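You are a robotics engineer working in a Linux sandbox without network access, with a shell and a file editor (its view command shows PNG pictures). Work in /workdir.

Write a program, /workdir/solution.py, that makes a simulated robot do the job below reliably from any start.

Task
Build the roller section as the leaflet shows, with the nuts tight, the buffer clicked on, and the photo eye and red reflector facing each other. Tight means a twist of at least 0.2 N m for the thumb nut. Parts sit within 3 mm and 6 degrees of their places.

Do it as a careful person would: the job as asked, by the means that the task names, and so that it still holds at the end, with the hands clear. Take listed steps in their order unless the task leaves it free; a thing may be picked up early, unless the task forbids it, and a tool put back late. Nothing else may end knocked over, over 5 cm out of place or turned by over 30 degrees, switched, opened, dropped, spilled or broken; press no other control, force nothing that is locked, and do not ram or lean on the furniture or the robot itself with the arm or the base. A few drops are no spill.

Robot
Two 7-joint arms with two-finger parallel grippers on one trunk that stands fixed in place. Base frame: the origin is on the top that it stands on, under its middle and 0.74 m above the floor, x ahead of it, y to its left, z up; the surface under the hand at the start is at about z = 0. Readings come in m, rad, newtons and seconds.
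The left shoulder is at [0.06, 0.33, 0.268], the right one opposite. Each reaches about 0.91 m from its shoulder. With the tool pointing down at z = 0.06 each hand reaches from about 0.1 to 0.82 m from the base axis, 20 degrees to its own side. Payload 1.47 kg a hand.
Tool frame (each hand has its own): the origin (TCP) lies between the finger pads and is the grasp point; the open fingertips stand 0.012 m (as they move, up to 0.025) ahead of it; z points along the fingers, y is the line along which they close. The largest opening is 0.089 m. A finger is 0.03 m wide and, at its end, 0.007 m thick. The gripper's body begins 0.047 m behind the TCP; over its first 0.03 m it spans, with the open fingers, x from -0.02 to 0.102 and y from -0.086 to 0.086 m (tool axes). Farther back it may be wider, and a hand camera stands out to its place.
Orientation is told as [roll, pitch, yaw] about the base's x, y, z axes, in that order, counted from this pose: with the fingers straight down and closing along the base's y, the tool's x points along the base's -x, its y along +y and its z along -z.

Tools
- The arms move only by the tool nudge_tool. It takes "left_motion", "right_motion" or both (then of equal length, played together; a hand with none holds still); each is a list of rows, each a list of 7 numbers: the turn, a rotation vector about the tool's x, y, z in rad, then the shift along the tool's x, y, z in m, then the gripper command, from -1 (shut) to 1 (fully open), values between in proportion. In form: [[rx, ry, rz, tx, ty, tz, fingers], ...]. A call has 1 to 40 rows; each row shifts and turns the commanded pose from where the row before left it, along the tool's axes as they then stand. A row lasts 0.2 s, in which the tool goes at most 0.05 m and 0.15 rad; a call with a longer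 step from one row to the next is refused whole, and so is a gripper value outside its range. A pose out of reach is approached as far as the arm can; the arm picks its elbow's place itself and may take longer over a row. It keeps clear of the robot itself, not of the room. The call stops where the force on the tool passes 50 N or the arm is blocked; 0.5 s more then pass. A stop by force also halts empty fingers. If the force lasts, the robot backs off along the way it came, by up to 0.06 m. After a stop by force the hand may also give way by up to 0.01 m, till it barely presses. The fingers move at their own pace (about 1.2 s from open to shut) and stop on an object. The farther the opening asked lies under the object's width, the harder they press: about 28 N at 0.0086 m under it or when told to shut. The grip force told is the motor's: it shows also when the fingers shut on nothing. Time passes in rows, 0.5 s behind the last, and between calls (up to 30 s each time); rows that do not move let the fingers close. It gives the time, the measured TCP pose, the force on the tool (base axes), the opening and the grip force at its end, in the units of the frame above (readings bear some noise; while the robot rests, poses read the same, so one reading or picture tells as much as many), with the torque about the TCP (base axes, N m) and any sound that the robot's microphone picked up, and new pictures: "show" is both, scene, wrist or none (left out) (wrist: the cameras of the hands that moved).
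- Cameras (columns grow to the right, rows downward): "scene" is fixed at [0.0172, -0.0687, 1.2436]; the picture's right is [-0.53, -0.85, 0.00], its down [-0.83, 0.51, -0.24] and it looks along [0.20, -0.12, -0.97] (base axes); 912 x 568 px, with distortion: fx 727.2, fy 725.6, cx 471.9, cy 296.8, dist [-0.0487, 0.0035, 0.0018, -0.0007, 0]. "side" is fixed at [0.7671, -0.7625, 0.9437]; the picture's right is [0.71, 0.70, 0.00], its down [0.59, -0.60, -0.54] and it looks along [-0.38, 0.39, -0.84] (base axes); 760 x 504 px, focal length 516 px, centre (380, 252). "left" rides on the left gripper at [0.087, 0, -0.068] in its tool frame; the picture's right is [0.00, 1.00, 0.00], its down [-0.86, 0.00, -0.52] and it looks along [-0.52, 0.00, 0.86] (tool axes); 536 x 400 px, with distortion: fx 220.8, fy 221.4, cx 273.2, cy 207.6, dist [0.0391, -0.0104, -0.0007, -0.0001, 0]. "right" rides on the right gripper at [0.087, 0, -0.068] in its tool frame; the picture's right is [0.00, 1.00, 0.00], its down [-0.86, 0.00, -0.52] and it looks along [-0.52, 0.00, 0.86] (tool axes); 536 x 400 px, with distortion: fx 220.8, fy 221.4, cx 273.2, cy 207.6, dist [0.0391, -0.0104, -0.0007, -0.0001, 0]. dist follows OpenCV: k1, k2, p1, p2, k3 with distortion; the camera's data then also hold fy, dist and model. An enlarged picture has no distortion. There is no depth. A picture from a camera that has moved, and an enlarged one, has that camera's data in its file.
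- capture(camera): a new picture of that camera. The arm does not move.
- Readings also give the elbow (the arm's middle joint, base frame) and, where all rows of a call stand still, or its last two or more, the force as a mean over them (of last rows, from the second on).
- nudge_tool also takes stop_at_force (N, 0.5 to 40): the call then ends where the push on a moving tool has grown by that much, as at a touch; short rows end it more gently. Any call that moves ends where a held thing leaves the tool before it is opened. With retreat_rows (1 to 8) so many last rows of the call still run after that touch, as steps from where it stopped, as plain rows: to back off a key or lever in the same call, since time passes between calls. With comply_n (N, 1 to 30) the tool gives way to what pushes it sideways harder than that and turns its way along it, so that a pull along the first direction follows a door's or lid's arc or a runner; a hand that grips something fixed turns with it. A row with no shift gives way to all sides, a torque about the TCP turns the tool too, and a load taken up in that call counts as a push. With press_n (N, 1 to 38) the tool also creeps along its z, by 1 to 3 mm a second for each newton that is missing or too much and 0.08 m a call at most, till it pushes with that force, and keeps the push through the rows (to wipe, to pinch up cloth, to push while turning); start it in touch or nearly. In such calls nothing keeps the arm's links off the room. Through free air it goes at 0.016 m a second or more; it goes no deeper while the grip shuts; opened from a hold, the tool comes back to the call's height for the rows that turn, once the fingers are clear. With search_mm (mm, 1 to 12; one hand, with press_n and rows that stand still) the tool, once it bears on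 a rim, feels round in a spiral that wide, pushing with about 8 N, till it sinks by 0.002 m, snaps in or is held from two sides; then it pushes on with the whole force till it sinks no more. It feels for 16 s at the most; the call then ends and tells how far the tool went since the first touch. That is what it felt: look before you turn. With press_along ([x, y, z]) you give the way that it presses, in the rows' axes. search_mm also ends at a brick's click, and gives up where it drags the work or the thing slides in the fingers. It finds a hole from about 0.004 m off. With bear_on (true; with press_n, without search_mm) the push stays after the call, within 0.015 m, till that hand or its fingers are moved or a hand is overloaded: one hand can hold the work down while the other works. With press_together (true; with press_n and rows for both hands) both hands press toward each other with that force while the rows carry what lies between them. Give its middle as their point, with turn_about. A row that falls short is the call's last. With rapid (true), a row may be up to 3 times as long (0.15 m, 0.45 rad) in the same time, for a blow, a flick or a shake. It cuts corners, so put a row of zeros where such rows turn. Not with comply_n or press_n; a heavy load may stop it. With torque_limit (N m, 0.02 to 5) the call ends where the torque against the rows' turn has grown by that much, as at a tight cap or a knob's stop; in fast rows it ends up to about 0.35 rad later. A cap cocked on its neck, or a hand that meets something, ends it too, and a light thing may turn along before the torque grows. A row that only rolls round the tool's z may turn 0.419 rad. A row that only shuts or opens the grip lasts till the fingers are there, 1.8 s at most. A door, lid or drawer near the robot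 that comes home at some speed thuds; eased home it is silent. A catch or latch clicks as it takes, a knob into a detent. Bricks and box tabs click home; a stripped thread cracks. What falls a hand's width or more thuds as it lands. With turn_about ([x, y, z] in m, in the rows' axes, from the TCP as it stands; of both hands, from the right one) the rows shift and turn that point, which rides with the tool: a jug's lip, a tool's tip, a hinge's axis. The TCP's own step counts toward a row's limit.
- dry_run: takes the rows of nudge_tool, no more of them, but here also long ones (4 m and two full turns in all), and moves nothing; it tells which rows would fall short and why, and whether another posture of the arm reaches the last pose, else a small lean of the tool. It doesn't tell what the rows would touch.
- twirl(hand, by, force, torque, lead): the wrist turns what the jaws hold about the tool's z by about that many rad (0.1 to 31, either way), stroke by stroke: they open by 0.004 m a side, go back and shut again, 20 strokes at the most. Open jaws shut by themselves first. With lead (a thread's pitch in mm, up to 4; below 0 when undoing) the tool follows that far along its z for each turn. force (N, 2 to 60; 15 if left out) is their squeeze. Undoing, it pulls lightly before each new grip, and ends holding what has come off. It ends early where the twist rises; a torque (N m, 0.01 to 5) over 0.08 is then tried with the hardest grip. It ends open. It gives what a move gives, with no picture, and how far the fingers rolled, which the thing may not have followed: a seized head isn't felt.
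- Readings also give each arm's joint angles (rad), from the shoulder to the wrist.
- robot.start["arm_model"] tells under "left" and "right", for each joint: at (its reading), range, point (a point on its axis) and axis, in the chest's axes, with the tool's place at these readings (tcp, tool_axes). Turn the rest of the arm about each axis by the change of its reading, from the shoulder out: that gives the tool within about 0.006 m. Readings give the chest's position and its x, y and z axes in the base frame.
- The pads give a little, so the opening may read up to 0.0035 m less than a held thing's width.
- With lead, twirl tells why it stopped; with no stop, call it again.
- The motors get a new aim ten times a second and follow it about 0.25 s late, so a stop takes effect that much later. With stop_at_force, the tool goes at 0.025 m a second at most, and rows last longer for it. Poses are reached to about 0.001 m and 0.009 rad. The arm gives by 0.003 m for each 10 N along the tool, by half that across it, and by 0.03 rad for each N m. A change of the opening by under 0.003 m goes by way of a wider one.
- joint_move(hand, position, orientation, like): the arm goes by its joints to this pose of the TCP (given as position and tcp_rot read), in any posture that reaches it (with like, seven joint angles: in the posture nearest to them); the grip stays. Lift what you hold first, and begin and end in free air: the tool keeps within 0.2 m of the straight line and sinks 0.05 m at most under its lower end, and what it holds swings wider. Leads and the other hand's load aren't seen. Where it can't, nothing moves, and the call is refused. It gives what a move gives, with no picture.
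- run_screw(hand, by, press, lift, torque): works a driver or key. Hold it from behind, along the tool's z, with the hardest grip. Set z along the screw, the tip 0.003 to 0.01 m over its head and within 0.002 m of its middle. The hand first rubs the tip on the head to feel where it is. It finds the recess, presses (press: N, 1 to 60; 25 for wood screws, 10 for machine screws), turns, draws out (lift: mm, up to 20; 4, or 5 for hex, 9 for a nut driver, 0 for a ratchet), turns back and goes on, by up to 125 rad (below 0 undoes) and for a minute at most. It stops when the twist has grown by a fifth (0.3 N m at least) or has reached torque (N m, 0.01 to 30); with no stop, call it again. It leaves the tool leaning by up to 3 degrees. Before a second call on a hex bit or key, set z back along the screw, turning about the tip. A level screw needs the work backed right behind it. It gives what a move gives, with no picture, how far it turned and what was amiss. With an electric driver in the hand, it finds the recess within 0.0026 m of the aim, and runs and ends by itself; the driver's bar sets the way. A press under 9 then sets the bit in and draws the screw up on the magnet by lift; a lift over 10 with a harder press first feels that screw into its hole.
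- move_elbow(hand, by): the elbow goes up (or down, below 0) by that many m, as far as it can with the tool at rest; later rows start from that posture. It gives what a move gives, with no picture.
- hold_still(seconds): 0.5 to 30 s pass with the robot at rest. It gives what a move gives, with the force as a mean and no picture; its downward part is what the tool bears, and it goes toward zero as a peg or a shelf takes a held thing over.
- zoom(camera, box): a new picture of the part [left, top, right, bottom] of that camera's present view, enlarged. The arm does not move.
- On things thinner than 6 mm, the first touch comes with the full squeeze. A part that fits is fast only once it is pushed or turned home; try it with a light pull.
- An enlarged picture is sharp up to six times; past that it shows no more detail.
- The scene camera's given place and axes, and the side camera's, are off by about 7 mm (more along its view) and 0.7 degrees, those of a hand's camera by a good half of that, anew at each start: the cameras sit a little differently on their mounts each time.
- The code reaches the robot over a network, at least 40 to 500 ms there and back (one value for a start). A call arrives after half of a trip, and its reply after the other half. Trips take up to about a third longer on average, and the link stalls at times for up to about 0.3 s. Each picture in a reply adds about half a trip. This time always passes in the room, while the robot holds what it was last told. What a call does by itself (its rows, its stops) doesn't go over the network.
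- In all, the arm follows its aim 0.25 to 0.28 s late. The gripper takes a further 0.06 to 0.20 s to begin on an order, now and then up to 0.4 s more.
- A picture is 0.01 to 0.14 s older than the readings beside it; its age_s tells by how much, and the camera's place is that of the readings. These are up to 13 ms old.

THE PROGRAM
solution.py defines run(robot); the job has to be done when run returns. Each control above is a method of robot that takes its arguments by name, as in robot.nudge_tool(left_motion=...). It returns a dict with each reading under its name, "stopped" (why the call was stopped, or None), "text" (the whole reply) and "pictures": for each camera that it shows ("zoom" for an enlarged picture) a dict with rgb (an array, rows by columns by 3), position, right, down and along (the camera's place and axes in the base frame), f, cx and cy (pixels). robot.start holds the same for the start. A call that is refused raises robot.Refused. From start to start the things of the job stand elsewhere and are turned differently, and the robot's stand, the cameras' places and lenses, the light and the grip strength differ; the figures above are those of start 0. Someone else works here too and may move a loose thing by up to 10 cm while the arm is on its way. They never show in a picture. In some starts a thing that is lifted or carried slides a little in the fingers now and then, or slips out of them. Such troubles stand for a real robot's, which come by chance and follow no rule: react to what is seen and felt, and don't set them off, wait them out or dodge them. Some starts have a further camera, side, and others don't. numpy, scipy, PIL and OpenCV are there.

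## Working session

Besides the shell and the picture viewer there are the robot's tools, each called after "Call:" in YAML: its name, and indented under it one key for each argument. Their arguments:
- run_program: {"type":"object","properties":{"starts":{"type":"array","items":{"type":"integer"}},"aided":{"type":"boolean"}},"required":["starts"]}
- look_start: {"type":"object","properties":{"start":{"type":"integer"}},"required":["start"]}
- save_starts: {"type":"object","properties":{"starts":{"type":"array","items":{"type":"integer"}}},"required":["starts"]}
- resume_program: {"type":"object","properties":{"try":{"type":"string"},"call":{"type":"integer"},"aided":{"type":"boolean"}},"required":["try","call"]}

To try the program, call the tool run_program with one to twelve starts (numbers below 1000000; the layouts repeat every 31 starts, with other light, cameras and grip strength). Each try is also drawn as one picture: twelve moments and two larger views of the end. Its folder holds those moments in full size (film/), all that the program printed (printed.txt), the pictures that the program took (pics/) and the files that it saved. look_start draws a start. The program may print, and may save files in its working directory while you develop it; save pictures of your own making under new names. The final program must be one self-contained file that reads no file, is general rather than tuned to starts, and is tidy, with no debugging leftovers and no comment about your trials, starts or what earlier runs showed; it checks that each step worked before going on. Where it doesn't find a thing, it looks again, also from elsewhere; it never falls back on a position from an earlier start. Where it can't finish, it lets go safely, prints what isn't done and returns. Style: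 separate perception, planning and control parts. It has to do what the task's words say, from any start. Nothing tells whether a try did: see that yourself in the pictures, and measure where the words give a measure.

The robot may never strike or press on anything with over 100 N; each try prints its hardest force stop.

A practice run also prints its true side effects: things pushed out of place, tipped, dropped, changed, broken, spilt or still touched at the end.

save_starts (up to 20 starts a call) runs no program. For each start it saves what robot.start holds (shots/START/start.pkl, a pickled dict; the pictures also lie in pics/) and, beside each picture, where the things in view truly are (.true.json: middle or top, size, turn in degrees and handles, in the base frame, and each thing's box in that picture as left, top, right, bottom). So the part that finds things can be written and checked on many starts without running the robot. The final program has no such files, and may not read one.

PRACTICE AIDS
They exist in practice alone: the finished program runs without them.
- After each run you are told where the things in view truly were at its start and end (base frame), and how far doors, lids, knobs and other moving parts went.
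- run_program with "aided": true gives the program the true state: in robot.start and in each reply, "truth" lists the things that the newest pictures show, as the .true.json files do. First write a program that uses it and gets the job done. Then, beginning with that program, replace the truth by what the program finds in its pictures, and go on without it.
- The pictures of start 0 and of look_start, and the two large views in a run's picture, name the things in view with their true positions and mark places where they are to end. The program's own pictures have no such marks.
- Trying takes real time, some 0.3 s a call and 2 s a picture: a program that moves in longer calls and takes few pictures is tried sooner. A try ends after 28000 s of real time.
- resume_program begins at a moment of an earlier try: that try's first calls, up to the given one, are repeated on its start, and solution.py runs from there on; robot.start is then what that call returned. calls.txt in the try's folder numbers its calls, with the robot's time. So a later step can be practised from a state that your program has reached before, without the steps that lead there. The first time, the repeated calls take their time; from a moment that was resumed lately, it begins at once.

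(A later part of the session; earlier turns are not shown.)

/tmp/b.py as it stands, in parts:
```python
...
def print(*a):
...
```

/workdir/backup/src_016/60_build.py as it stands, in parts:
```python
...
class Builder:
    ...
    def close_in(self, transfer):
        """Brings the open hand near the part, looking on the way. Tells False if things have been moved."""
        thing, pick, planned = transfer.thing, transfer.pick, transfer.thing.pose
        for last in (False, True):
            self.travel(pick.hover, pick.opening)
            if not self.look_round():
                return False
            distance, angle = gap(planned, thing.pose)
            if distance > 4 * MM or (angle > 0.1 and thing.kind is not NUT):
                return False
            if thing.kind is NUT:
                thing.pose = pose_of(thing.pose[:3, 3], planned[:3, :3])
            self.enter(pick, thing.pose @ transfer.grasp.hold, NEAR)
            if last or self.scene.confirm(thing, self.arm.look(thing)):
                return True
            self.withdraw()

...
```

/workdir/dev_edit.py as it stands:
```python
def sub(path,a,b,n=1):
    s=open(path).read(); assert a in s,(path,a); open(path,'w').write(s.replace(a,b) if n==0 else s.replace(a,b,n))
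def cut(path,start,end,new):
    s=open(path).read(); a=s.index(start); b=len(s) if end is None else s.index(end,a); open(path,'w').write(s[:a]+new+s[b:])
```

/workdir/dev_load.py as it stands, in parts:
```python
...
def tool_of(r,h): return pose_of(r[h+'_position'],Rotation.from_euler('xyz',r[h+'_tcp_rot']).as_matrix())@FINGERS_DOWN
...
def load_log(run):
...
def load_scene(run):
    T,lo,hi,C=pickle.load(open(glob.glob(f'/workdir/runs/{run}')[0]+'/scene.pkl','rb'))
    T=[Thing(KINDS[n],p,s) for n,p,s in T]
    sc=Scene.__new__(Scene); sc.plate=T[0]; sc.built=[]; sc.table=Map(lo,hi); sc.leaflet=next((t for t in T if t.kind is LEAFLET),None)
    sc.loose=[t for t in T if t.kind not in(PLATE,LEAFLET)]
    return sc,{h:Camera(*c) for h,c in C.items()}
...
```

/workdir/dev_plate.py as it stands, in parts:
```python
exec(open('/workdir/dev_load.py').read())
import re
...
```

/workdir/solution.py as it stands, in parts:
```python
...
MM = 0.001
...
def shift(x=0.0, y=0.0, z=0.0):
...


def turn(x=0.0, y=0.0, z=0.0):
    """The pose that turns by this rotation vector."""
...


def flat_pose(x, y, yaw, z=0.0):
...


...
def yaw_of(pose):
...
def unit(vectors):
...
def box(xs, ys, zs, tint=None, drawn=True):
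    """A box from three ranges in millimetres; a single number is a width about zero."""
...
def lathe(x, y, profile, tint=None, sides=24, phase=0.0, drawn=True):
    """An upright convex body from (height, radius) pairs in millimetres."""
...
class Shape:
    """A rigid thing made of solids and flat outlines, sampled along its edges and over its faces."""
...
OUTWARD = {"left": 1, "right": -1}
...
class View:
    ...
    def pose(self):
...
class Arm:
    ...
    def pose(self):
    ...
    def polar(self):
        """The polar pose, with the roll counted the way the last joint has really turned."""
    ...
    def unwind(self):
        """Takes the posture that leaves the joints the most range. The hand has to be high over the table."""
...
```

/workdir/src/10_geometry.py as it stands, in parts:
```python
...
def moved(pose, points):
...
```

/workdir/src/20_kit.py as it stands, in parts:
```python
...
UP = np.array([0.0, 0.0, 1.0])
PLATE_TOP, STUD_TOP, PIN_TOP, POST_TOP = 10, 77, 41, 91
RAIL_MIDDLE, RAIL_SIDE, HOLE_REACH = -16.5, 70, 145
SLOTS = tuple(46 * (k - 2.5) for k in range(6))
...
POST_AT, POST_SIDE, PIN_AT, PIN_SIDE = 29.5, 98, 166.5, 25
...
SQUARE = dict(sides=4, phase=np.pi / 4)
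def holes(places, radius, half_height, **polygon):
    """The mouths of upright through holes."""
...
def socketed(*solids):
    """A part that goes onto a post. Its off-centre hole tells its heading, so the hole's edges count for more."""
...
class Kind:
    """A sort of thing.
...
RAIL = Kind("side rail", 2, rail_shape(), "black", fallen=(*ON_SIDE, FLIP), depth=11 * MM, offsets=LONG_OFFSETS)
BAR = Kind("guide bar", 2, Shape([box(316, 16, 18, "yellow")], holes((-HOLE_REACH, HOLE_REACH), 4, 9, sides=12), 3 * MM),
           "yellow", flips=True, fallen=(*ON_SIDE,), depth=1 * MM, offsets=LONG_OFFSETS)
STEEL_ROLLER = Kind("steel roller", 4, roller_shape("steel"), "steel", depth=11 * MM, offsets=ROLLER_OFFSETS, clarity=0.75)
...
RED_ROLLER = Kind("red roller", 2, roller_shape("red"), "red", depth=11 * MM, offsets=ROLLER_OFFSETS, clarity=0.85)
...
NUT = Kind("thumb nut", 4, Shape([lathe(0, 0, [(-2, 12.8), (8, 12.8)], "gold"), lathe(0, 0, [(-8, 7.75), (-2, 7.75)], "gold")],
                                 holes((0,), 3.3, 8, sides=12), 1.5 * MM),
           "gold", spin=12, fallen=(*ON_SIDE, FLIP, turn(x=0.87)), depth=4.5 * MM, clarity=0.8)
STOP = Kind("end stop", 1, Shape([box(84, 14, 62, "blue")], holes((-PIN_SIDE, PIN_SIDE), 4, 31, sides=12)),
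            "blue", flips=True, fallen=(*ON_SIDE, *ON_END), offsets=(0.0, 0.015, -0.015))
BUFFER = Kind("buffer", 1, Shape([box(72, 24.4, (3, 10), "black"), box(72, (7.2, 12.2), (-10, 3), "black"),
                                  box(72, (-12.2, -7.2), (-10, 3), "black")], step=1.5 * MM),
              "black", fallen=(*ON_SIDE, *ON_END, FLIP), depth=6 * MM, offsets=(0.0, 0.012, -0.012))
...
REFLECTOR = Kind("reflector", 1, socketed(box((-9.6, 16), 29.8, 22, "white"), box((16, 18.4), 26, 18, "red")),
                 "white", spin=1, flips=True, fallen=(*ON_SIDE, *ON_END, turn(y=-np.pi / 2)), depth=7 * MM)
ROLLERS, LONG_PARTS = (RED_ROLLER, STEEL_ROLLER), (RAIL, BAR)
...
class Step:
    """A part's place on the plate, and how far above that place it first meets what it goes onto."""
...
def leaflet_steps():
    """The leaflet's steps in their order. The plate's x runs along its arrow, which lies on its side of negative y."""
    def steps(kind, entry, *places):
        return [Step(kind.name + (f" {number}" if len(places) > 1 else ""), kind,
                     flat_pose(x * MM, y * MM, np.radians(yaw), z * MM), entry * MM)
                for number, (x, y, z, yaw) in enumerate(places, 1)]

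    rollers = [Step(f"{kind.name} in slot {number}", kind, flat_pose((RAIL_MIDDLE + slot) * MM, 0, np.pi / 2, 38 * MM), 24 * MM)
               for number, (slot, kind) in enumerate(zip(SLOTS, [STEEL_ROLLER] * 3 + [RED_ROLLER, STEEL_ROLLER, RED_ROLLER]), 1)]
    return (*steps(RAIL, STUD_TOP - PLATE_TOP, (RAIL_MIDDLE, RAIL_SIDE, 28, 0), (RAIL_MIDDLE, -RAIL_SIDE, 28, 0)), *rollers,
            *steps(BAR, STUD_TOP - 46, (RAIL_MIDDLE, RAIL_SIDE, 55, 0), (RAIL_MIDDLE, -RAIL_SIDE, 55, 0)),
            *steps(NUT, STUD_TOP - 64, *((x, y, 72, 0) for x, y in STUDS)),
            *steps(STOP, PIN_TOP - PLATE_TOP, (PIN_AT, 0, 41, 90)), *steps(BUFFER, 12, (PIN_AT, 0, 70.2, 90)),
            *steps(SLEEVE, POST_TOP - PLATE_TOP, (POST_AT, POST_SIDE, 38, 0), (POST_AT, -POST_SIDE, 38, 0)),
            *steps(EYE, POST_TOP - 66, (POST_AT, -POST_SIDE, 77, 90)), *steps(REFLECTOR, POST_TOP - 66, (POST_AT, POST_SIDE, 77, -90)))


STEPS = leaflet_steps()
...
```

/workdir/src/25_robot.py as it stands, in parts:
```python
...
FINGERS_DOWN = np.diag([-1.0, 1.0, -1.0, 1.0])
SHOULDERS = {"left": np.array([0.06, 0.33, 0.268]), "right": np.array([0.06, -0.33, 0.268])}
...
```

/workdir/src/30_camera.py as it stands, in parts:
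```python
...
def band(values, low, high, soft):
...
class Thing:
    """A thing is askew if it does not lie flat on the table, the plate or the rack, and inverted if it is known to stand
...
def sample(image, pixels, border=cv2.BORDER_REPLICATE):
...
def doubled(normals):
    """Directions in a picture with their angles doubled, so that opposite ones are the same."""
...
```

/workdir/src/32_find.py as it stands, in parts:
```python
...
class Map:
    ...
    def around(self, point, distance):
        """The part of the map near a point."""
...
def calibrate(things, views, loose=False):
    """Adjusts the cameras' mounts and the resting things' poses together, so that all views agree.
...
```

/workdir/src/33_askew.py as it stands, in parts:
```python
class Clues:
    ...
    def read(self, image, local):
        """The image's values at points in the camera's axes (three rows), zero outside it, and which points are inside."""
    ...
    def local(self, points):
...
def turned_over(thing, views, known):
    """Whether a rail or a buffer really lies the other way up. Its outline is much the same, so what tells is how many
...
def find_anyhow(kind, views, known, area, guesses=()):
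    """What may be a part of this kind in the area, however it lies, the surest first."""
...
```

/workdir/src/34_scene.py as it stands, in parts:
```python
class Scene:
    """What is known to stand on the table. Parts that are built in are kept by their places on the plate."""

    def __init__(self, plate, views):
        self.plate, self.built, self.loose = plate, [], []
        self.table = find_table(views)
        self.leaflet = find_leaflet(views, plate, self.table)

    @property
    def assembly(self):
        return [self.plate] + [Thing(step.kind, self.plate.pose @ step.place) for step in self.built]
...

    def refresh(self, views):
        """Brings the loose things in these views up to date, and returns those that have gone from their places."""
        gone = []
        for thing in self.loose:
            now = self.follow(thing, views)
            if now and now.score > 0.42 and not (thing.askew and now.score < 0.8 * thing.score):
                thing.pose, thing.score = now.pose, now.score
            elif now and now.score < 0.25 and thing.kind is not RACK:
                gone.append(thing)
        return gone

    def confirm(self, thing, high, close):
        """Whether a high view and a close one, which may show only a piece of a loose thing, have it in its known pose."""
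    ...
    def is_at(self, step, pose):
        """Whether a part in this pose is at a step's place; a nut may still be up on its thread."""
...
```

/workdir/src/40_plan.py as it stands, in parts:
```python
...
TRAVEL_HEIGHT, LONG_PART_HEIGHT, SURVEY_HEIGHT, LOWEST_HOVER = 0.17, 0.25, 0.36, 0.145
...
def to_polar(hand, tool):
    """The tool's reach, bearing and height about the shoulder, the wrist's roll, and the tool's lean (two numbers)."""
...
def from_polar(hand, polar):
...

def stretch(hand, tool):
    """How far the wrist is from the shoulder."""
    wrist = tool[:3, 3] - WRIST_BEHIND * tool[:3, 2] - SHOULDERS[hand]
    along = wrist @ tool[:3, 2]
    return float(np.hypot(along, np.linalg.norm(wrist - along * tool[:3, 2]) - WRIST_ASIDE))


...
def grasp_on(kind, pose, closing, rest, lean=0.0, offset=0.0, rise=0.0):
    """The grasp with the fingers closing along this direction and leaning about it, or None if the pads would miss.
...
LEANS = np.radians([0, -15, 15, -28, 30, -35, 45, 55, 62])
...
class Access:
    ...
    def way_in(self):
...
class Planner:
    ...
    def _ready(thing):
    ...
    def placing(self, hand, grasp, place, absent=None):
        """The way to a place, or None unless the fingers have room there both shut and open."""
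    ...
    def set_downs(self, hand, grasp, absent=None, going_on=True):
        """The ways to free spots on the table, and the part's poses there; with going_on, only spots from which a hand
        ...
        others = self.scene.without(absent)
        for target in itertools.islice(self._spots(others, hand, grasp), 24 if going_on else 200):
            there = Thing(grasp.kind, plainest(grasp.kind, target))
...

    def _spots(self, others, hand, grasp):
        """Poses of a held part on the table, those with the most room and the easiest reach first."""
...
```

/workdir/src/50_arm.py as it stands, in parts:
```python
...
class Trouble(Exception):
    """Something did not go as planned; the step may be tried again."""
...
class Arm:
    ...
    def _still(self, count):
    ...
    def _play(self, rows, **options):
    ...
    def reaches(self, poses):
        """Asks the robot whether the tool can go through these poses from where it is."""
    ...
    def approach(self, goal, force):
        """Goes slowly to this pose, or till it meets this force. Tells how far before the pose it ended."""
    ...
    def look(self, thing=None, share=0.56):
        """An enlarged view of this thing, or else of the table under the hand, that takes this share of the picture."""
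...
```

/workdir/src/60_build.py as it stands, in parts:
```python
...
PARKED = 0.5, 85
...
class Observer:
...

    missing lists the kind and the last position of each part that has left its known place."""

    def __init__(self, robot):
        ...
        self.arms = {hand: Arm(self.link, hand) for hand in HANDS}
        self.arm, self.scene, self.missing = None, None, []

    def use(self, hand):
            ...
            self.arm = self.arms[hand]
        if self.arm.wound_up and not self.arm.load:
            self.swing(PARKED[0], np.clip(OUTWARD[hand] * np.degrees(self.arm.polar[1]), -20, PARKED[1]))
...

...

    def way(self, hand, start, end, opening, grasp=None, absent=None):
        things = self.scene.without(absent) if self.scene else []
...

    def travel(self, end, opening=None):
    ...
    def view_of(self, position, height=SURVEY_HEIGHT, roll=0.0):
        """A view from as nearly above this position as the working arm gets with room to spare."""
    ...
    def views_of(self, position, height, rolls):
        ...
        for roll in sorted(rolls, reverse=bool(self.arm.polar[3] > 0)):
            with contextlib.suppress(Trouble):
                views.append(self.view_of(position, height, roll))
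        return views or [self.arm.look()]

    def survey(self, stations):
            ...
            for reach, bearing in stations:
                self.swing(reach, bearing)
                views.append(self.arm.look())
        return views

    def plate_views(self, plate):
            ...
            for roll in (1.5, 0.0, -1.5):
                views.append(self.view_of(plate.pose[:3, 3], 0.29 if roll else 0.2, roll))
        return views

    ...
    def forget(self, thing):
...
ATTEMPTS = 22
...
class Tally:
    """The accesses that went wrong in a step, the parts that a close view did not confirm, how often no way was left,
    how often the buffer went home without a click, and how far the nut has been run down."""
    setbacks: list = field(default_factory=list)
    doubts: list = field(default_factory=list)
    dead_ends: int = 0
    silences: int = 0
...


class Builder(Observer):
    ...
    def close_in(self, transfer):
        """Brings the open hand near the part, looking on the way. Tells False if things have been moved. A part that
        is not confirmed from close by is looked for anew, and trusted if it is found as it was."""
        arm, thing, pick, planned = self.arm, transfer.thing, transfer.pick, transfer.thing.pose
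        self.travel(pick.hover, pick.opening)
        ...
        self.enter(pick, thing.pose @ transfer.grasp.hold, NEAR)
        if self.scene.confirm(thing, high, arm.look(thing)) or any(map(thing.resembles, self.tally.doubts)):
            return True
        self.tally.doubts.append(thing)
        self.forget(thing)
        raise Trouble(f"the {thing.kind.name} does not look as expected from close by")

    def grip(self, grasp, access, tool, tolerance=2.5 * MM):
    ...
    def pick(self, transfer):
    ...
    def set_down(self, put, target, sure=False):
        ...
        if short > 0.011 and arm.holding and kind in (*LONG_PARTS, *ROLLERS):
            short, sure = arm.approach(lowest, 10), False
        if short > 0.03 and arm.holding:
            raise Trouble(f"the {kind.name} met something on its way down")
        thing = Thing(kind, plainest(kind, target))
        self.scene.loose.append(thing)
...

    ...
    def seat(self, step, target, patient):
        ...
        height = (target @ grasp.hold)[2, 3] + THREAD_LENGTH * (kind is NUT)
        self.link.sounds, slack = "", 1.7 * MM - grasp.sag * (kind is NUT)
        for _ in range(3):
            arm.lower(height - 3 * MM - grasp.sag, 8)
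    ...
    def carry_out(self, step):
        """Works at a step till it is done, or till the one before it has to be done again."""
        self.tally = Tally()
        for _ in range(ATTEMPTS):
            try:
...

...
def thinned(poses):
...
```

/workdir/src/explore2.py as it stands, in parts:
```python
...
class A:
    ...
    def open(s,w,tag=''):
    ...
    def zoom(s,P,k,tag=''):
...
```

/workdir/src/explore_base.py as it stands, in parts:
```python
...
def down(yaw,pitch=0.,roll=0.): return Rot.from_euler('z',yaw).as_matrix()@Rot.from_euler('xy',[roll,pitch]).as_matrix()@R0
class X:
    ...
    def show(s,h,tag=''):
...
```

View /tmp/s.png

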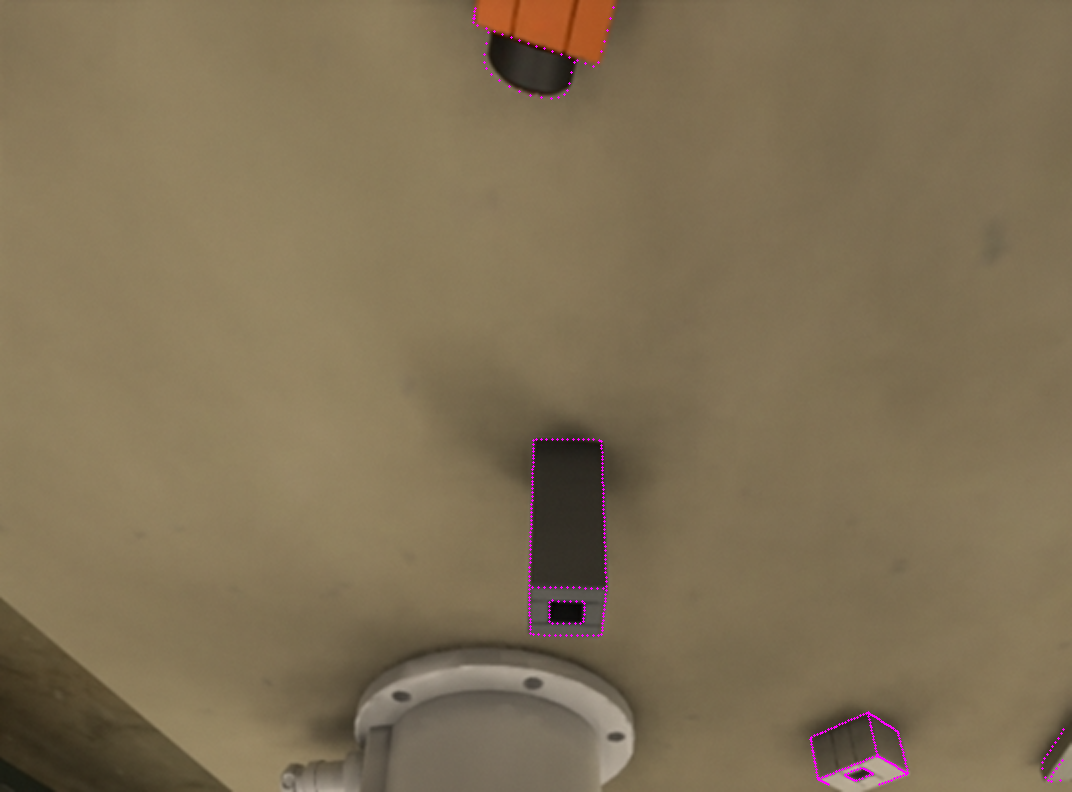

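```bash
cd /workdir; cat > /tmp/e2.py <<'E'
exec(open('/workdir/dev_edit.py').read())
B='/workdir/src/60_build.py'
sub(B, '''    missing lists the kind and the last position of each part that has left its known place."""
''', '''    missing lists the kind and the last position of each part that has left its known place, and doubts the parts that
    a view has lately failed to show."""
''')
sub(B, '''        self.arm, self.scene, self.missing = None, None, []
''', '''        self.arm, self.scene, self.missing, self.doubts = None, None, [], []
''')
sub(B, '''    def refresh(self, views):
        """Checks the loose things in these views. Tells whether none has gone."""
        gone = self.scene.refresh(views)
        for thing in gone:
            print(f"a {thing.kind.name} is no longer where it was")
            self.forget(thing)
        return not gone
''', '''    def doubt(self, thing):
        """Has a part looked for anew, unless that was done before and it was found as it was. Tells which."""
        if any(map(thing.resembles, self.doubts)):
            return False
        self.doubts.append(thing)
        self.forget(thing)
        return True

    def refresh(self, views):
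        """Checks the loose things in these views. Tells whether none has gone."""
        gone = [thing for thing in self.scene.refresh(views) if self.doubt(thing)]
        for thing in gone:
            print(f"a {thing.kind.name} is not seen where it was")
        return not gone
''')
sub(B, '''    """The accesses that went wrong in a step, the parts that a close view did not confirm, how often no way was left,
    how often the buffer went home without a click, and how far the nut has been run down."""
    setbacks: list = field(default_factory=list)
    doubts: list = field(default_factory=list)
''', '''    """The accesses that went wrong in a step, how often no way was left, how often the buffer went home without a click,
    and how far the nut has been run down."""
    setbacks: list = field(default_factory=list)
''')
sub(B, '''        """Brings the open hand near the part, looking on the way. Tells False if things have been moved. A part that
        is not confirmed from close by is looked for anew, and trusted if it is found as it was."""
''', '''        """Brings the open hand near the part, looking on the way. Tells False if things have been moved."""
''')
sub(B, '''        if self.scene.confirm(thing, high, arm.look(thing)) or any(map(thing.resembles, self.tally.doubts)):
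            return True
        self.tally.doubts.append(thing)
        self.forget(thing)
        raise Trouble(f"the {thing.kind.name} does not look as expected from close by")
''', '''        if not self.scene.confirm(thing, high, arm.look(thing)) and self.doubt(thing):
            raise Trouble(f"the {thing.kind.name} does not look as expected from close by")
        return True
''')
sub(B, '''        self.tally = Tally()
        for _ in range(ATTEMPTS):''', '''        self.tally, self.doubts = Tally(), []
        for _ in range(ATTEMPTS):''')
sub(B, '''            short, sure = arm.approach(lowest, 10), False
''', '''            short, sure = arm.approach(lowest, 10), False
        if short > 0.011 and arm.holding:
            self.scene.bumps.append(Thing(kind, target))
''')
S='/workdir/src/34_scene.py'
sub(S, '''    """What is known to stand on the table. Parts that are built in are kept by their places on the plate."""
''', '''    """What is known to stand on the table. Parts that are built in are kept by their places on the plate; bumps are
    poses in which a part could not be laid down because something was under it."""
''')
sub(S, "self.plate, self.built, self.loose = plate, [], []", "self.plate, self.built, self.loose, self.bumps = plate, [], [], []")
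sub('/workdir/src/40_plan.py', "self._spots(others, hand, grasp), 24", "self._spots(others + self.scene.bumps, hand, grasp), 24")
sub('/workdir/dev_load.py', "sc.built=[];", "sc.built=[]; sc.bumps=[];")
E
python3 /tmp/e2.py; tail -8 runs/022_start41/notes.txt | cut -c1-400; cat tr dev_trace.py | head -40
cat > /tmp/j.py <<'E'
from dev_load import *
log=load_log(sys.argv[1]); a,b=int(sys.argv[2]),int(sys.argv[3]); h=sys.argv[4]
for i,e in list(enumerate(log))[a:b]:
    if h+'_joint angles' in e[2]: print(i,e[0],np.round(e[2][h+'_joint angles'],2),np.round(to_polar(h,tool_of(e[2],h)),2),(e[2].get('stopped') or '')[:150])
E
./py /tmp/j.py 022_start41 -30 100000 right
```

```text
[763 t=2032 cpu=99]  picked reflector right final cost 1.3 lean 0 at [0.179 0.022 0.011] width 28.1
[765 t=2036 cpu=99]   in hand reflector 0.95 -1.3 0.1 -1.4
[766 t=2036 cpu=100]   plate 0.7 [-0.4  1. ]
[768 t=2041 cpu=100]   seat reflector 0.0 0.0 aside 1.4 [ 0.5 -1.2] 
[771 t=2044 cpu=100]   verify 0.96 [0.9 0.9 1.2] 0.2
[771 t=2044 cpu=100] reflector: done
[772 t=2049 cpu=100] The hand could not be put away: the right arm did not get where it should (it fell short)
[772 t=2049 cpu=100] end; done 20 t 2049 cpu 100 MB 768
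#!/bin/sh
cd /workdir; python3 dev_trace.py "$@"
import sys,pickle,glob,numpy as np
run=glob.glob('/workdir/runs/'+sys.argv[1])[0]; a,b=int(sys.argv[2]),int(sys.argv[3])
log=pickle.load(open(run+'/log.pkl','rb'))
notes={}
for l in open(run+'/notes.txt'):
    if l.startswith('['): notes.setdefault(int(l[1:].split()[0]),[]).append(l.split('] ',1)[1].strip())
f=lambda v,k=1,d=1:'['+' '.join(f'{x*k:.{d}f}' for x in v)+']'
for i in range(a,min(b+1,len(log))):
    n,kw,r=log[i]; h=kw.get('hand') or kw.get('camera') or ('left' if 'left_motion' in kw else 'right')
    o={k:v for k,v in kw.items() if k not in('left_motion','right_motion','hand','camera','press_along','box')}
    s=f'{i} {n[:5]} {h[0]}'
    if h+'_motion' in kw:
        m=np.array(kw[h+'_motion']); s+=f' {len(m)}r d{f(m[:,3:6].sum(0),1000)} g{(m[-1,6]+1)*44.45:.0f}'
    s+=' '+' '.join(f'{k}={v}' for k,v in o.items())
    if h+'_position' in r:
        s+=f" -> t{r['t']:.0f} {f(r[h+'_position'],1000)} {f(r[h+'_tcp_rot'],1,3)} F{f(r[h+'_ft_force'])} T{f(r[h+'_torque'],1,2)} o{r[h+'_opening']*1000:.1f}"
        if len(sys.argv)>4: s+=' q'+f(r[h+'_joint angles'],1,2)
    if r.get('stopped'): s+=' STOP '+r['stopped'][:130]
    if r.get('sound'): s+=' SOUND '+str(r['sound'])
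    if n=='dry_run': s+=' '+r['text'][:100].replace('\n',' ')
    print(s)
    for l in notes.get(i,[]): print('    #',l)
744 nudge_tool [ 0.32 -0.51  0.68  2.01  0.31  1.54 -0.31] [ 0.37  1.24  0.36  0.    0.   -0.  ] 
746 nudge_tool [-0.07 -0.73  0.87  1.99  0.54  1.66  1.06] [ 0.37  1.24  0.36 -1.6  -0.   -0.  ] 
748 nudge_tool [-0.05 -0.7   1.17  2.42  0.71  1.16  0.83] [ 0.37  1.25  0.17 -1.4   0.    0.  ] 
750 nudge_tool [ 0.21 -0.45  0.98  2.46  0.45  1.   -0.36] [ 0.37  1.24  0.17 -0.    0.    0.  ] 
752 nudge_tool [ 0.49 -0.34  0.73  2.48  0.28  0.94 -1.62] [ 0.37  1.24  0.17  1.4  -0.   -0.  ] 
755 nudge_tool [ 0.05 -0.59  1.1   2.46  0.6   1.07  0.36] [ 0.37  1.24  0.17 -0.84  0.   -0.  ] 
757 nudge_tool [-0.15 -0.44  1.41  2.55  0.65  0.78  0.36] [ 0.37  1.24  0.09 -0.84  0.   -0.  ] 
759 nudge_tool [-0.28 -0.39  1.58  2.58  0.66  0.67  0.36] [ 0.37  1.24  0.06 -0.85  0.   -0.  ] 
760 nudge_tool [-0.3  -0.39  1.6   2.57  0.66  0.67  0.36] [ 0.37  1.24  0.06 -0.84  0.   -0.  ] 
761 nudge_tool [-0.55 -0.4   1.88  2.57  0.75  0.58  0.3 ] [ 0.37  1.24  0.03 -0.84  0.    0.  ] 
762 nudge_tool [-0.55 -0.4   1.88  2.57  0.75  0.58  0.3 ] [ 0.37  1.24  0.03 -0.84  0.    0.  ] 
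763 nudge_tool [ 0.08 -0.56  1.08  2.45  0.57  1.06  0.37] [ 0.37  1.23  0.17 -0.83  0.    0.  ] 
764 nudge_tool [-1.58 -0.65  1.78  1.92  0.7   1.17  1.49] [ 0.52  0.41  0.17 -1.98 -0.   -0.  ] 
767 nudge_tool [-1.64 -0.71  1.87  1.95  0.78  1.09  1.46] [ 0.52  0.41  0.13 -1.98  0.   -0.  ] 
768 nudge_tool [-1.68 -0.75  1.93  1.97  0.84  1.04  1.42] [ 0.52  0.41  0.09 -1.98  0.   -0.  ] stopped in row 5 (right hand): the force on the tool changed by as much as was asked; the commanded pose now lies on the row's line, as far along as t
769 nudge_tool [-1.68 -0.75  1.93  1.97  0.84  1.04  1.42] [ 0.52  0.41  0.09 -1.98  0.   -0.  ] 
770 nudge_tool [-1.6  -0.67  1.78  1.9   0.72  1.18  1.49] [ 0.52  0.41  0.17 -1.98  0.   -0.  ] 
772 nudge_tool [-3.06 -0.45  1.6   1.64  0.45  1.49  0.01] [ 0.5  -1.16  0.33 -0.34 -0.   -0.  ] 
```

```bash
cd /workdir; cat > /tmp/e3.py <<'E'
exec(open('/workdir/dev_edit.py').read())
B='/workdir/src/60_build.py'
cut(B, "        if self.arm.wound_up and not self.arm.load:", "    def way(self, hand", '''        self.limber_up()

    def limber_up(self):
        """Unwinds the working arm if it needs that and is empty."""
        arm = self.arm
        if arm.wound_up and not arm.load:
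            self.travel(aloft(arm.hand, PARKED[0], np.clip(OUTWARD[arm.hand] * np.degrees(arm.polar[1]), -20, PARKED[1])))
            arm.unwind()

    def swing(self, reach, bearing):
        """Goes high over the table. An arm that does not get there may be wound up, and tries once more."""
        end = aloft(self.arm.hand, reach, bearing)
        try:
            self.travel(end)
        except Trouble:
            self.limber_up()
            self.travel(end)

''')
sub(B, '''                self.swing(reach, bearing)
                views.append(self.arm.look())
''', '''                with contextlib.suppress(Trouble):
                    self.swing(reach, bearing)
                views.append(self.arm.look())
''')
sub(B, '''                views.append(self.view_of(plate.pose[:3, 3], 0.29 if roll else 0.2, roll))
''', '''                with contextlib.suppress(Trouble):
                    views.append(self.view_of(plate.pose[:3, 3], 0.29 if roll else 0.2, roll))
''')
sub('/workdir/src/40_plan.py', '''def stretch(hand, tool):''', '''def aloft(hand, reach, bearing):
    """The tool's pose high over the table at this reach and this bearing (degrees outward) from the shoulder."""
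    return from_polar(hand, [reach, OUTWARD[hand] * np.radians(bearing), SURVEY_HEIGHT, 0, 0, 0])


def stretch(hand, tool):''')
E
python3 /tmp/e3.py; ./mk; awk 'length>130 {print FILENAME": "FNR": "length}' solution.py;  awk 'length>120' solution.py | wc -l; awk 'length>125' solution.py | wc -l; ./py dev_names.py | tail -4
```

```text
2685 lines
solution.py: 384: 135
solution.py: 740: 132
solution.py: 817: 132
solution.py: 1380: 131
solution.py: 1658: 136
solution.py: 2047: 131
solution.py: 2208: 132
70
24
unused: ['__post_init__']
attributes not defined here: ['Refused', 'T', 'all', 'any', 'append', 'argmax', 'argmin', 'as_matrix', 'as_rotvec', 'astype', 'choice', 'copy', 'default_rng', 'dirichlet', 'dry_run', 'exponential', 'extend', 'fromkeys', 'get', 'imag', 'index', 'integers', 'items', 'join', 'max', 'mean', 'min', 'neighbors', 'norm', 'normal', 'permutation', 'pop', 'prod', 'ravel', 'real', 'reduceat', 'remove', 'reshape', 'round', 'setdefault', 'simplices', 'solve', 'start', 'sum', 'suppress', 'take', 'tobytes', 'tolist', 'transpose', 'uniform', 'values', 'zoom']
stored, never read: []
long lines: 13
```

```bash
cd /workdir; for f in src/[0-9]*.py; do awk -v f=$f 'length>124 && $0 !~ /print\("  / {print f":"FNR":"$0}' $f; done
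```

```text
src/20_kit.py:32:        solids.append(lathe(POST_AT, side * POST_SIDE, [(PLATE_TOP, 5.66), (POST_TOP - 5, 5.66), (POST_TOP, 2.8)], **SQUARE))
src/20_kit.py:127:NUT = Kind("thumb nut", 4, Shape([lathe(0, 0, [(-2, 12.8), (8, 12.8)], "gold"), lathe(0, 0, [(-8, 7.75), (-2, 7.75)], "gold")],
src/20_kit.py:137:EYE = Kind("photo eye", 1, socketed(box((-9.6, 16.2), 21.8, 22, "orange"), lying(lathe(0, 0, [(16.2, 8), (24.4, 8)], "black"))),
src/20_kit.py:172:    rollers = [Step(f"{kind.name} in slot {number}", kind, flat_pose((RAIL_MIDDLE + slot) * MM, 0, np.pi / 2, 38 * MM), 24 * MM)
src/20_kit.py:173:               for number, (slot, kind) in enumerate(zip(SLOTS, [STEEL_ROLLER] * 3 + [RED_ROLLER, STEEL_ROLLER, RED_ROLLER]), 1)]
src/20_kit.py:179:            *steps(EYE, POST_TOP - 66, (POST_AT, -POST_SIDE, 77, 90)), *steps(REFLECTOR, POST_TOP - 66, (POST_AT, POST_SIDE, 77, -90)))
src/25_robot.py:50:SHOULDER_SWEEP = Shape([lathe(x / MM, y / MM, [(170, 115), (620, 115)], sides=12) for x, y, _ in SHOULDERS.values()], step=0.01)
src/30_camera.py:16:    "steel": lambda hue, sat, val: np.maximum(band(sat, -1, 0.17, 0.04), band(val, 0, 0.55, 0.2) * band(sat, -1, 0.45, 0.1)),
src/30_camera.py:199:        aligned = (unit(sample(self.view.directions, pixels + found[:, None] * self.normals)) * doubled(self.normals)).sum(axis=1)
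src/30_camera.py:207:        slopes = np.column_stack([self.normals, -(self.normals * local[:, :2] / depth).sum(axis=1)]) * self.view.focal / depth
src/30_camera.py:229:    found = [Outline(view, shape, pose, blockers, points) for view in framed[:most] if view.frames(view.project(corners)).any()]
src/32_find.py:32:        chosen = np.flatnonzero(((unit(eye - shape.face_points) * shape.face_normals).sum(axis=1) > 0.5) & (shape.face_tints != ""))
src/32_find.py:41:    return float(np.average([np.mean(values) for values in found.values()], weights=[len(v) ** 0.5 for v in found.values()]))
src/32_find.py:109:                warp = dict(M=lens @ inverse(view.pose)[:3] @ plane, dsize=self.size, flags=cv2.INTER_LINEAR | cv2.WARP_INVERSE_MAP)
src/33_askew.py:37:    return (turns.transpose(1, 0, 2).reshape(-1, 3).astype(np.float32) @ points.T.astype(np.float32)).reshape(3, len(turns), -1)
src/33_askew.py:48:        edges = self.random.permutation(len(shape.edge_points))[:{NUT: 260, RED_ROLLER: 700, STEEL_ROLLER: 700}.get(kind, 130)]
src/33_askew.py:70:        starts, ends = points[pairs[self.random.integers(len(pairs), size=count)].T] if len(pairs) else (points, points + MM)
src/34_scene.py:115:        return found.score > 0.5 and self.is_at(step, found.pose) and not (step.kind is RAIL and turned_over(found, views, others))
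src/40_plan.py:24:    return flat_pose(*SHOULDERS[hand][:2], bearing, height) @ shift(reach) @ turn(*lean) @ turn(z=roll + np.pi) @ FINGERS_DOWN
src/40_plan.py:67:        self.points = np.vstack([shape.skin for shape in shapes] + [moved(thing.pose, thing.kind.shape.skin) for thing in things])
src/40_plan.py:259:                grasp = LEANS.min() - 0.01 < lean + tip < LEANS.max() + 0.01 and grasp_on(kind, pose, closing, rest, lean, offset, rise)
src/40_plan.py:350:        self.astray = [thing for thing in self.parts if not self._ready(thing) or extent(thing.kind, thing.pose, UP)[0] > 8 * MM]
src/40_plan.py:409:                puts = [(put, place, True) for place in self.places for put in [self.placing(hand, grasp, place, absent)] if put]
src/50_arm.py:162:            self._play([[*(0.025 * torque * UP @ axes).tolist(), *(0.4 * MM * force @ axes).tolist(), self.grip]] + self._still(2))
src/50_arm.py:199:        reply = self.link.robot.zoom(camera=self.hand, box=[round(float(edge)) for edge in (*(middle - half), *(middle + half))])
src/60_build.py:124:        calibrate([plate] + [thing for thing in self.scene.loose if thing.score > 0.6 and thing.kind in (*LONG_PARTS, STOP)], views)
src/60_build.py:170:            found = find_anyhow(kind, close, scene.things, area.around(guess.pose[:3, 3], kind.shape.radius + 0.05), [guess])
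src/60_build.py:265:                if going and self.arm.reaches([*thinned(going), *pick.way_in(), pick.hover, *thinned(carrying), *put.way_in()]):
src/60_build.py:400:            ends = kind.shape.corners[[kind.shape.corners[:, 0].argmin(), kind.shape.corners[:, 0].argmax()]] * (kind is not NUT)
```

```bash
cd /workdir; rm -rf backup/src_022b; cp -r src backup/src_022b; cat > /tmp/e4.py <<'E'
exec(open('/workdir/dev_edit.py').read())
P='/workdir/src/'
K=P+'20_kit.py'
sub(K,'''        solids.append(lathe(POST_AT, side * POST_SIDE, [(PLATE_TOP, 5.66), (POST_TOP - 5, 5.66), (POST_TOP, 2.8)], **SQUARE))
''','''        solids.append(lathe(POST_AT, side * POST_SIDE, [(PLATE_TOP, 5.66), (POST_TOP - 5, 5.66), (POST_TOP, 2.8)],
                            **SQUARE))
''')
sub(K,'''NUT = Kind("thumb nut", 4, Shape([lathe(0, 0, [(-2, 12.8), (8, 12.8)], "gold"), lathe(0, 0, [(-8, 7.75), (-2, 7.75)], "gold")],
                                 holes((0,), 3.3, 8, sides=12), 1.5 * MM),
''','''NUT = Kind("thumb nut", 4,
           Shape([lathe(0, 0, [(-2, 12.8), (8, 12.8)], "gold"), lathe(0, 0, [(-8, 7.75), (-2, 7.75)], "gold")],
                 holes((0,), 3.3, 8, sides=12), 1.5 * MM),
''')
sub(K,'''EYE = Kind("photo eye", 1, socketed(box(''','''EYE = Kind("photo eye", 1,
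           socketed(box(''')
cut(K,'''    rollers = [Step(f"{kind.name} in slot''','''            *steps(BAR,''','''    order = (STEEL_ROLLER, STEEL_ROLLER, STEEL_ROLLER, RED_ROLLER, STEEL_ROLLER, RED_ROLLER)
    slots = [flat_pose((RAIL_MIDDLE + slot) * MM, 0, np.pi / 2, 38 * MM) for slot in SLOTS]
    return (*steps(RAIL, STUD_TOP - PLATE_TOP, (RAIL_MIDDLE, RAIL_SIDE, 28, 0), (RAIL_MIDDLE, -RAIL_SIDE, 28, 0)),
            *(Step(f"{kind.name} in slot {k + 1}", kind, slots[k], 24 * MM) for k, kind in enumerate(order)),
''')
sub(K,'''PIN_AT, 0, 41, 90)), *steps(BUFFER''','''PIN_AT, 0, 41, 90)),
            *steps(BUFFER''')
sub(K,'''-POST_SIDE, 77, 90)), *steps(REFLECTOR''','''-POST_SIDE, 77, 90)),
            *steps(REFLECTOR''')
sub(P+'25_robot.py','''for x, y, _ in SHOULDERS.values()], step=0.01)''','''for x, y, _ in SHOULDERS.values()],
                       step=0.01)''')
C=P+'30_camera.py'
sub(C,'''np.maximum(band(sat, -1, 0.17, 0.04), band(val, 0, 0.55, 0.2)''','''np.maximum(band(sat, -1, 0.17, 0.04),
                                              band(val, 0, 0.55, 0.2)''')
sub(C,'''        aligned = (unit(sample(self.view.directions, pixels + found[:, None] * self.normals)) * doubled(self.normals)).sum(axis=1)
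''','''        directions = unit(sample(self.view.directions, pixels + found[:, None] * self.normals))
        aligned = (directions * doubled(self.normals)).sum(axis=1)
''')
sub(C,'''        slopes = np.column_stack([self.normals, -(self.normals * local[:, :2] / depth).sum(axis=1)]) * self.view.focal / depth
''','''        inward = -(self.normals * local[:, :2] / depth).sum(axis=1)
        slopes = np.column_stack([self.normals, inward]) * self.view.focal / depth
''')
sub(C,'''for view in framed[:most] if view.frames''','''for view in framed[:most]
             if view.frames''')
F=P+'32_find.py'
sub(F,'''        chosen = np.flatnonzero(((unit(eye - shape.face_points) * shape.face_normals).sum(axis=1) > 0.5) & (shape.face_tints != ""))
''','''        facing = (unit(eye - shape.face_points) * shape.face_normals).sum(axis=1) > 0.5
        chosen = np.flatnonzero(facing & (shape.face_tints != ""))
''')
sub(F,'''    return float(np.average([np.mean(values) for values in found.values()], weights=[len(v) ** 0.5 for v in found.values()]))
''','''    weights = [len(values) ** 0.5 for values in found.values()]
    return float(np.average([np.mean(values) for values in found.values()], weights=weights))
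''')
sub(F,'''dsize=self.size, flags=cv2''','''dsize=self.size,
                            flags=cv2''')
A=P+'33_askew.py'
sub(A,'''    return (turns.transpose(1, 0, 2).reshape(-1, 3).astype(np.float32) @ points.T.astype(np.float32)).reshape(3, len(turns), -1)
''','''    rows = turns.transpose(1, 0, 2).reshape(-1, 3).astype(np.float32)
    return (rows @ points.T.astype(np.float32)).reshape(3, len(turns), -1)
''')
sub(A,'''        edges = self.random.permutation(len(shape.edge_points))[:{NUT: 260, RED_ROLLER: 700, STEEL_ROLLER: 700}.get(kind, 130)]
''','''        count = 700 if kind in ROLLERS else 260 if kind is NUT else 130
        edges = self.random.permutation(len(shape.edge_points))[:count]
''')
sub(A,'''        starts, ends = points[pairs[self.random.integers(len(pairs), size=count)].T] if len(pairs) else (points, points + MM)
''','''        starts, ends = points, points + MM
        if len(pairs):
            starts, ends = points[pairs[self.random.integers(len(pairs), size=count)].T]
''')
sub(P+'34_scene.py','''        return found.score > 0.5 and self.is_at(step, found.pose) and not (step''','''        return (found.score > 0.5 and self.is_at(step, found.pose)
                and not (step''')
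sub(P+'34_scene.py','''turned_over(found, views, others))
''','''turned_over(found, views, others)))
''')
L=P+'40_plan.py'
sub(L,'''    return flat_pose(*SHOULDERS[hand][:2], bearing, height) @ shift(reach) @ turn(*lean) @ turn(z=roll + np.pi) @ FINGERS_DOWN
''','''    outward = flat_pose(*SHOULDERS[hand][:2], bearing, height) @ shift(reach)
    return outward @ turn(*lean) @ turn(z=roll + np.pi) @ FINGERS_DOWN
''')
sub(L,'''[shape.skin for shape in shapes] + [moved''','''[shape.skin for shape in shapes]
                                + [moved''')
sub(L,'''                grasp = LEANS.min() - 0.01 < lean + tip < LEANS.max() + 0.01 and grasp_on(kind, pose, closing, rest, lean, offset, rise)
''','''                within = LEANS.min() - 0.01 < lean + tip < LEANS.max() + 0.01
                grasp = within and grasp_on(kind, pose, closing, rest, lean, offset, rise)
''')
sub(L,'''[thing for thing in self.parts if not self._ready(thing) or extent''','''[thing for thing in self.parts
                       if not self._ready(thing) or extent''')
sub(L,'''for place in self.places for put in [self.placing(hand, grasp, place, absent)] if put]''','''for place in self.places
                        for put in [self.placing(hand, grasp, place, absent)] if put]''')
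M=P+'50_arm.py'
sub(M,'''            self._play([[*(0.025 * torque * UP @ axes).tolist(), *(0.4 * MM * force @ axes).tolist(), self.grip]] + self._still(2))
''','''            row = [*(0.025 * torque * UP @ axes).tolist(), *(0.4 * MM * force @ axes).tolist(), self.grip]
            self._play([row] + self._still(2))
''')
sub(M,'''        reply = self.link.robot.zoom(camera=self.hand, box=[round(float(edge)) for edge in (*(middle - half), *(middle + half))])
''','''        edges = [round(float(edge)) for edge in (*(middle - half), *(middle + half))]
        reply = self.link.robot.zoom(camera=self.hand, box=edges)
''')
B=P+'60_build.py'
sub(B,'''        calibrate([plate] + [thing for thing in self.scene.loose if thing.score > 0.6 and thing.kind in (*LONG_PARTS, STOP)], views)
''','''        marks = [thing for thing in self.scene.loose if thing.score > 0.6 and thing.kind in (*LONG_PARTS, STOP)]
        calibrate([plate] + marks, views)
''')
sub(B,'''            found = find_anyhow(kind, close, scene.things, area.around(guess.pose[:3, 3], kind.shape.radius + 0.05), [guess])
''','''            near = area.around(guess.pose[:3, 3], kind.shape.radius + 0.05)
            found = find_anyhow(kind, close, scene.things, near, [guess])
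''')
sub(B,'''                if going and self.arm.reaches([*thinned(going), *pick.way_in(), pick.hover, *thinned(carrying), *put.way_in()]):
''','''                rest = [*pick.way_in(), pick.hover, *thinned(carrying), *put.way_in()]
                if going and self.arm.reaches(thinned(going) + rest):
''')
sub(B,'''            ends = kind.shape.corners[[kind.shape.corners[:, 0].argmin(), kind.shape.corners[:, 0].argmax()]] * (kind is not NUT)
''','')
sub(B,'''        self.link.sounds, slack = "", 1.7 * MM - grasp.sag * (kind is NUT)
''','''        corners = kind.shape.corners
        ends = corners[[corners[:, 0].argmin(), corners[:, 0].argmax()]] * (kind is not NUT)
        self.link.sounds, slack = "", 1.7 * MM - grasp.sag * (kind is NUT)
''')
E
python3 /tmp/e4.py; ./mk; awk 'length>124' solution.py | wc -l; ./py dev_names.py | tail -4 | cut -c1-200; time ./py dev_plan.py 022_start53 022_start43 | tail -8; ./py - <<'E'
from dev_load import *
for s in STEPS: print(s.name, np.round(s.place[:3,3]*1000,1), round(np.degrees(yaw_of(s.place))), s.entry)
E
```

```text
2715 lines
0
unused: ['__post_init__']
attributes not defined here: ['Refused', 'T', 'all', 'any', 'append', 'argmax', 'argmin', 'as_matrix', 'as_rotvec', 'astype', 'choice', 'copy', 'default_rng', 'dirichlet', 'dry_run', 'exponential', 'e
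stored, never read: []
long lines: 6
022_start53 rai:r0.9 rai:r0.9 rol:r2.5 rol:r5.2 rol:r5.2 rol:r5.2 rol:r5.2 rol:r2.8 bar:r1.7 bar:r1.7 nut:r0.1(19) nut:r0.1(20) nut:r1.9(10) nut:l0.1>r0.1(10) sto:r3.7 buf:l0.1>r0.1 sle:r2.6/11deg sle:l8.4/11deg eye:l0.9 ref:r1.9/28deg>r1.2 16s
022_start43 rai:r0.9 rai:r1.2 rol:r2.5 rol:r5.2 rol:r5.2 rol:r2.8 rol:l2.9 rol:r7.0 bar:r1.7 bar:r2.1/30deg>r1.7 nut:r0.1(10) nut:r0.1(10) nut:l0.3(20) nut:l2.3(20) sto:l0.2 buf:l0.2 sle:l0.9 sle:l6.2/11deg eye:r2.1 ref:l7.3/11deg 10s
side rail 1 [-16.5  70.   28. ] 0 0.067
side rail 2 [-16.5 -70.   28. ] 0 0.067
steel roller in slot 1 [-131.5    0.    38. ] 90 0.024
steel roller in slot 2 [-85.5   0.   38. ] 90 0.024
steel roller in slot 3 [-39.5   0.   38. ] 90 0.024
red roller in slot 4 [ 6.5  0.  38. ] 90 0.024
steel roller in slot 5 [52.5  0.  38. ] 90 0.024
red roller in slot 6 [98.5  0.  38. ] 90 0.024
guide bar 1 [-16.5  70.   55. ] 0 0.031
guide bar 2 [-16.5 -70.   55. ] 0 0.031
thumb nut 1 [-161.5   70.    72. ] 0 0.013000000000000001
thumb nut 2 [-161.5  -70.    72. ] 0 0.013000000000000001
thumb nut 3 [128.5  70.   72. ] 0 0.013000000000000001
thumb nut 4 [128.5 -70.   72. ] 0 0.013000000000000001
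end stop [166.5   0.   41. ] 90 0.031
buffer [166.5   0.   70.2] 90 0.012
post sleeve 1 [29.5 98.  38. ] 0 0.081
post sleeve 2 [ 29.5 -98.   38. ] 0 0.081
photo eye [ 29.5 -98.   77. ] 90 0.025
reflector [29.5 98.  77. ] -90 0.025
real	0m27.118s
user	0m27.058s
sys	0m0.083s
```

```bash
cd /workdir; ./mk "dict()"; df -h /workdir | tail -1
```

```text
2876 lines
/dev/vda        252G  2.4G   79G   3% /
```

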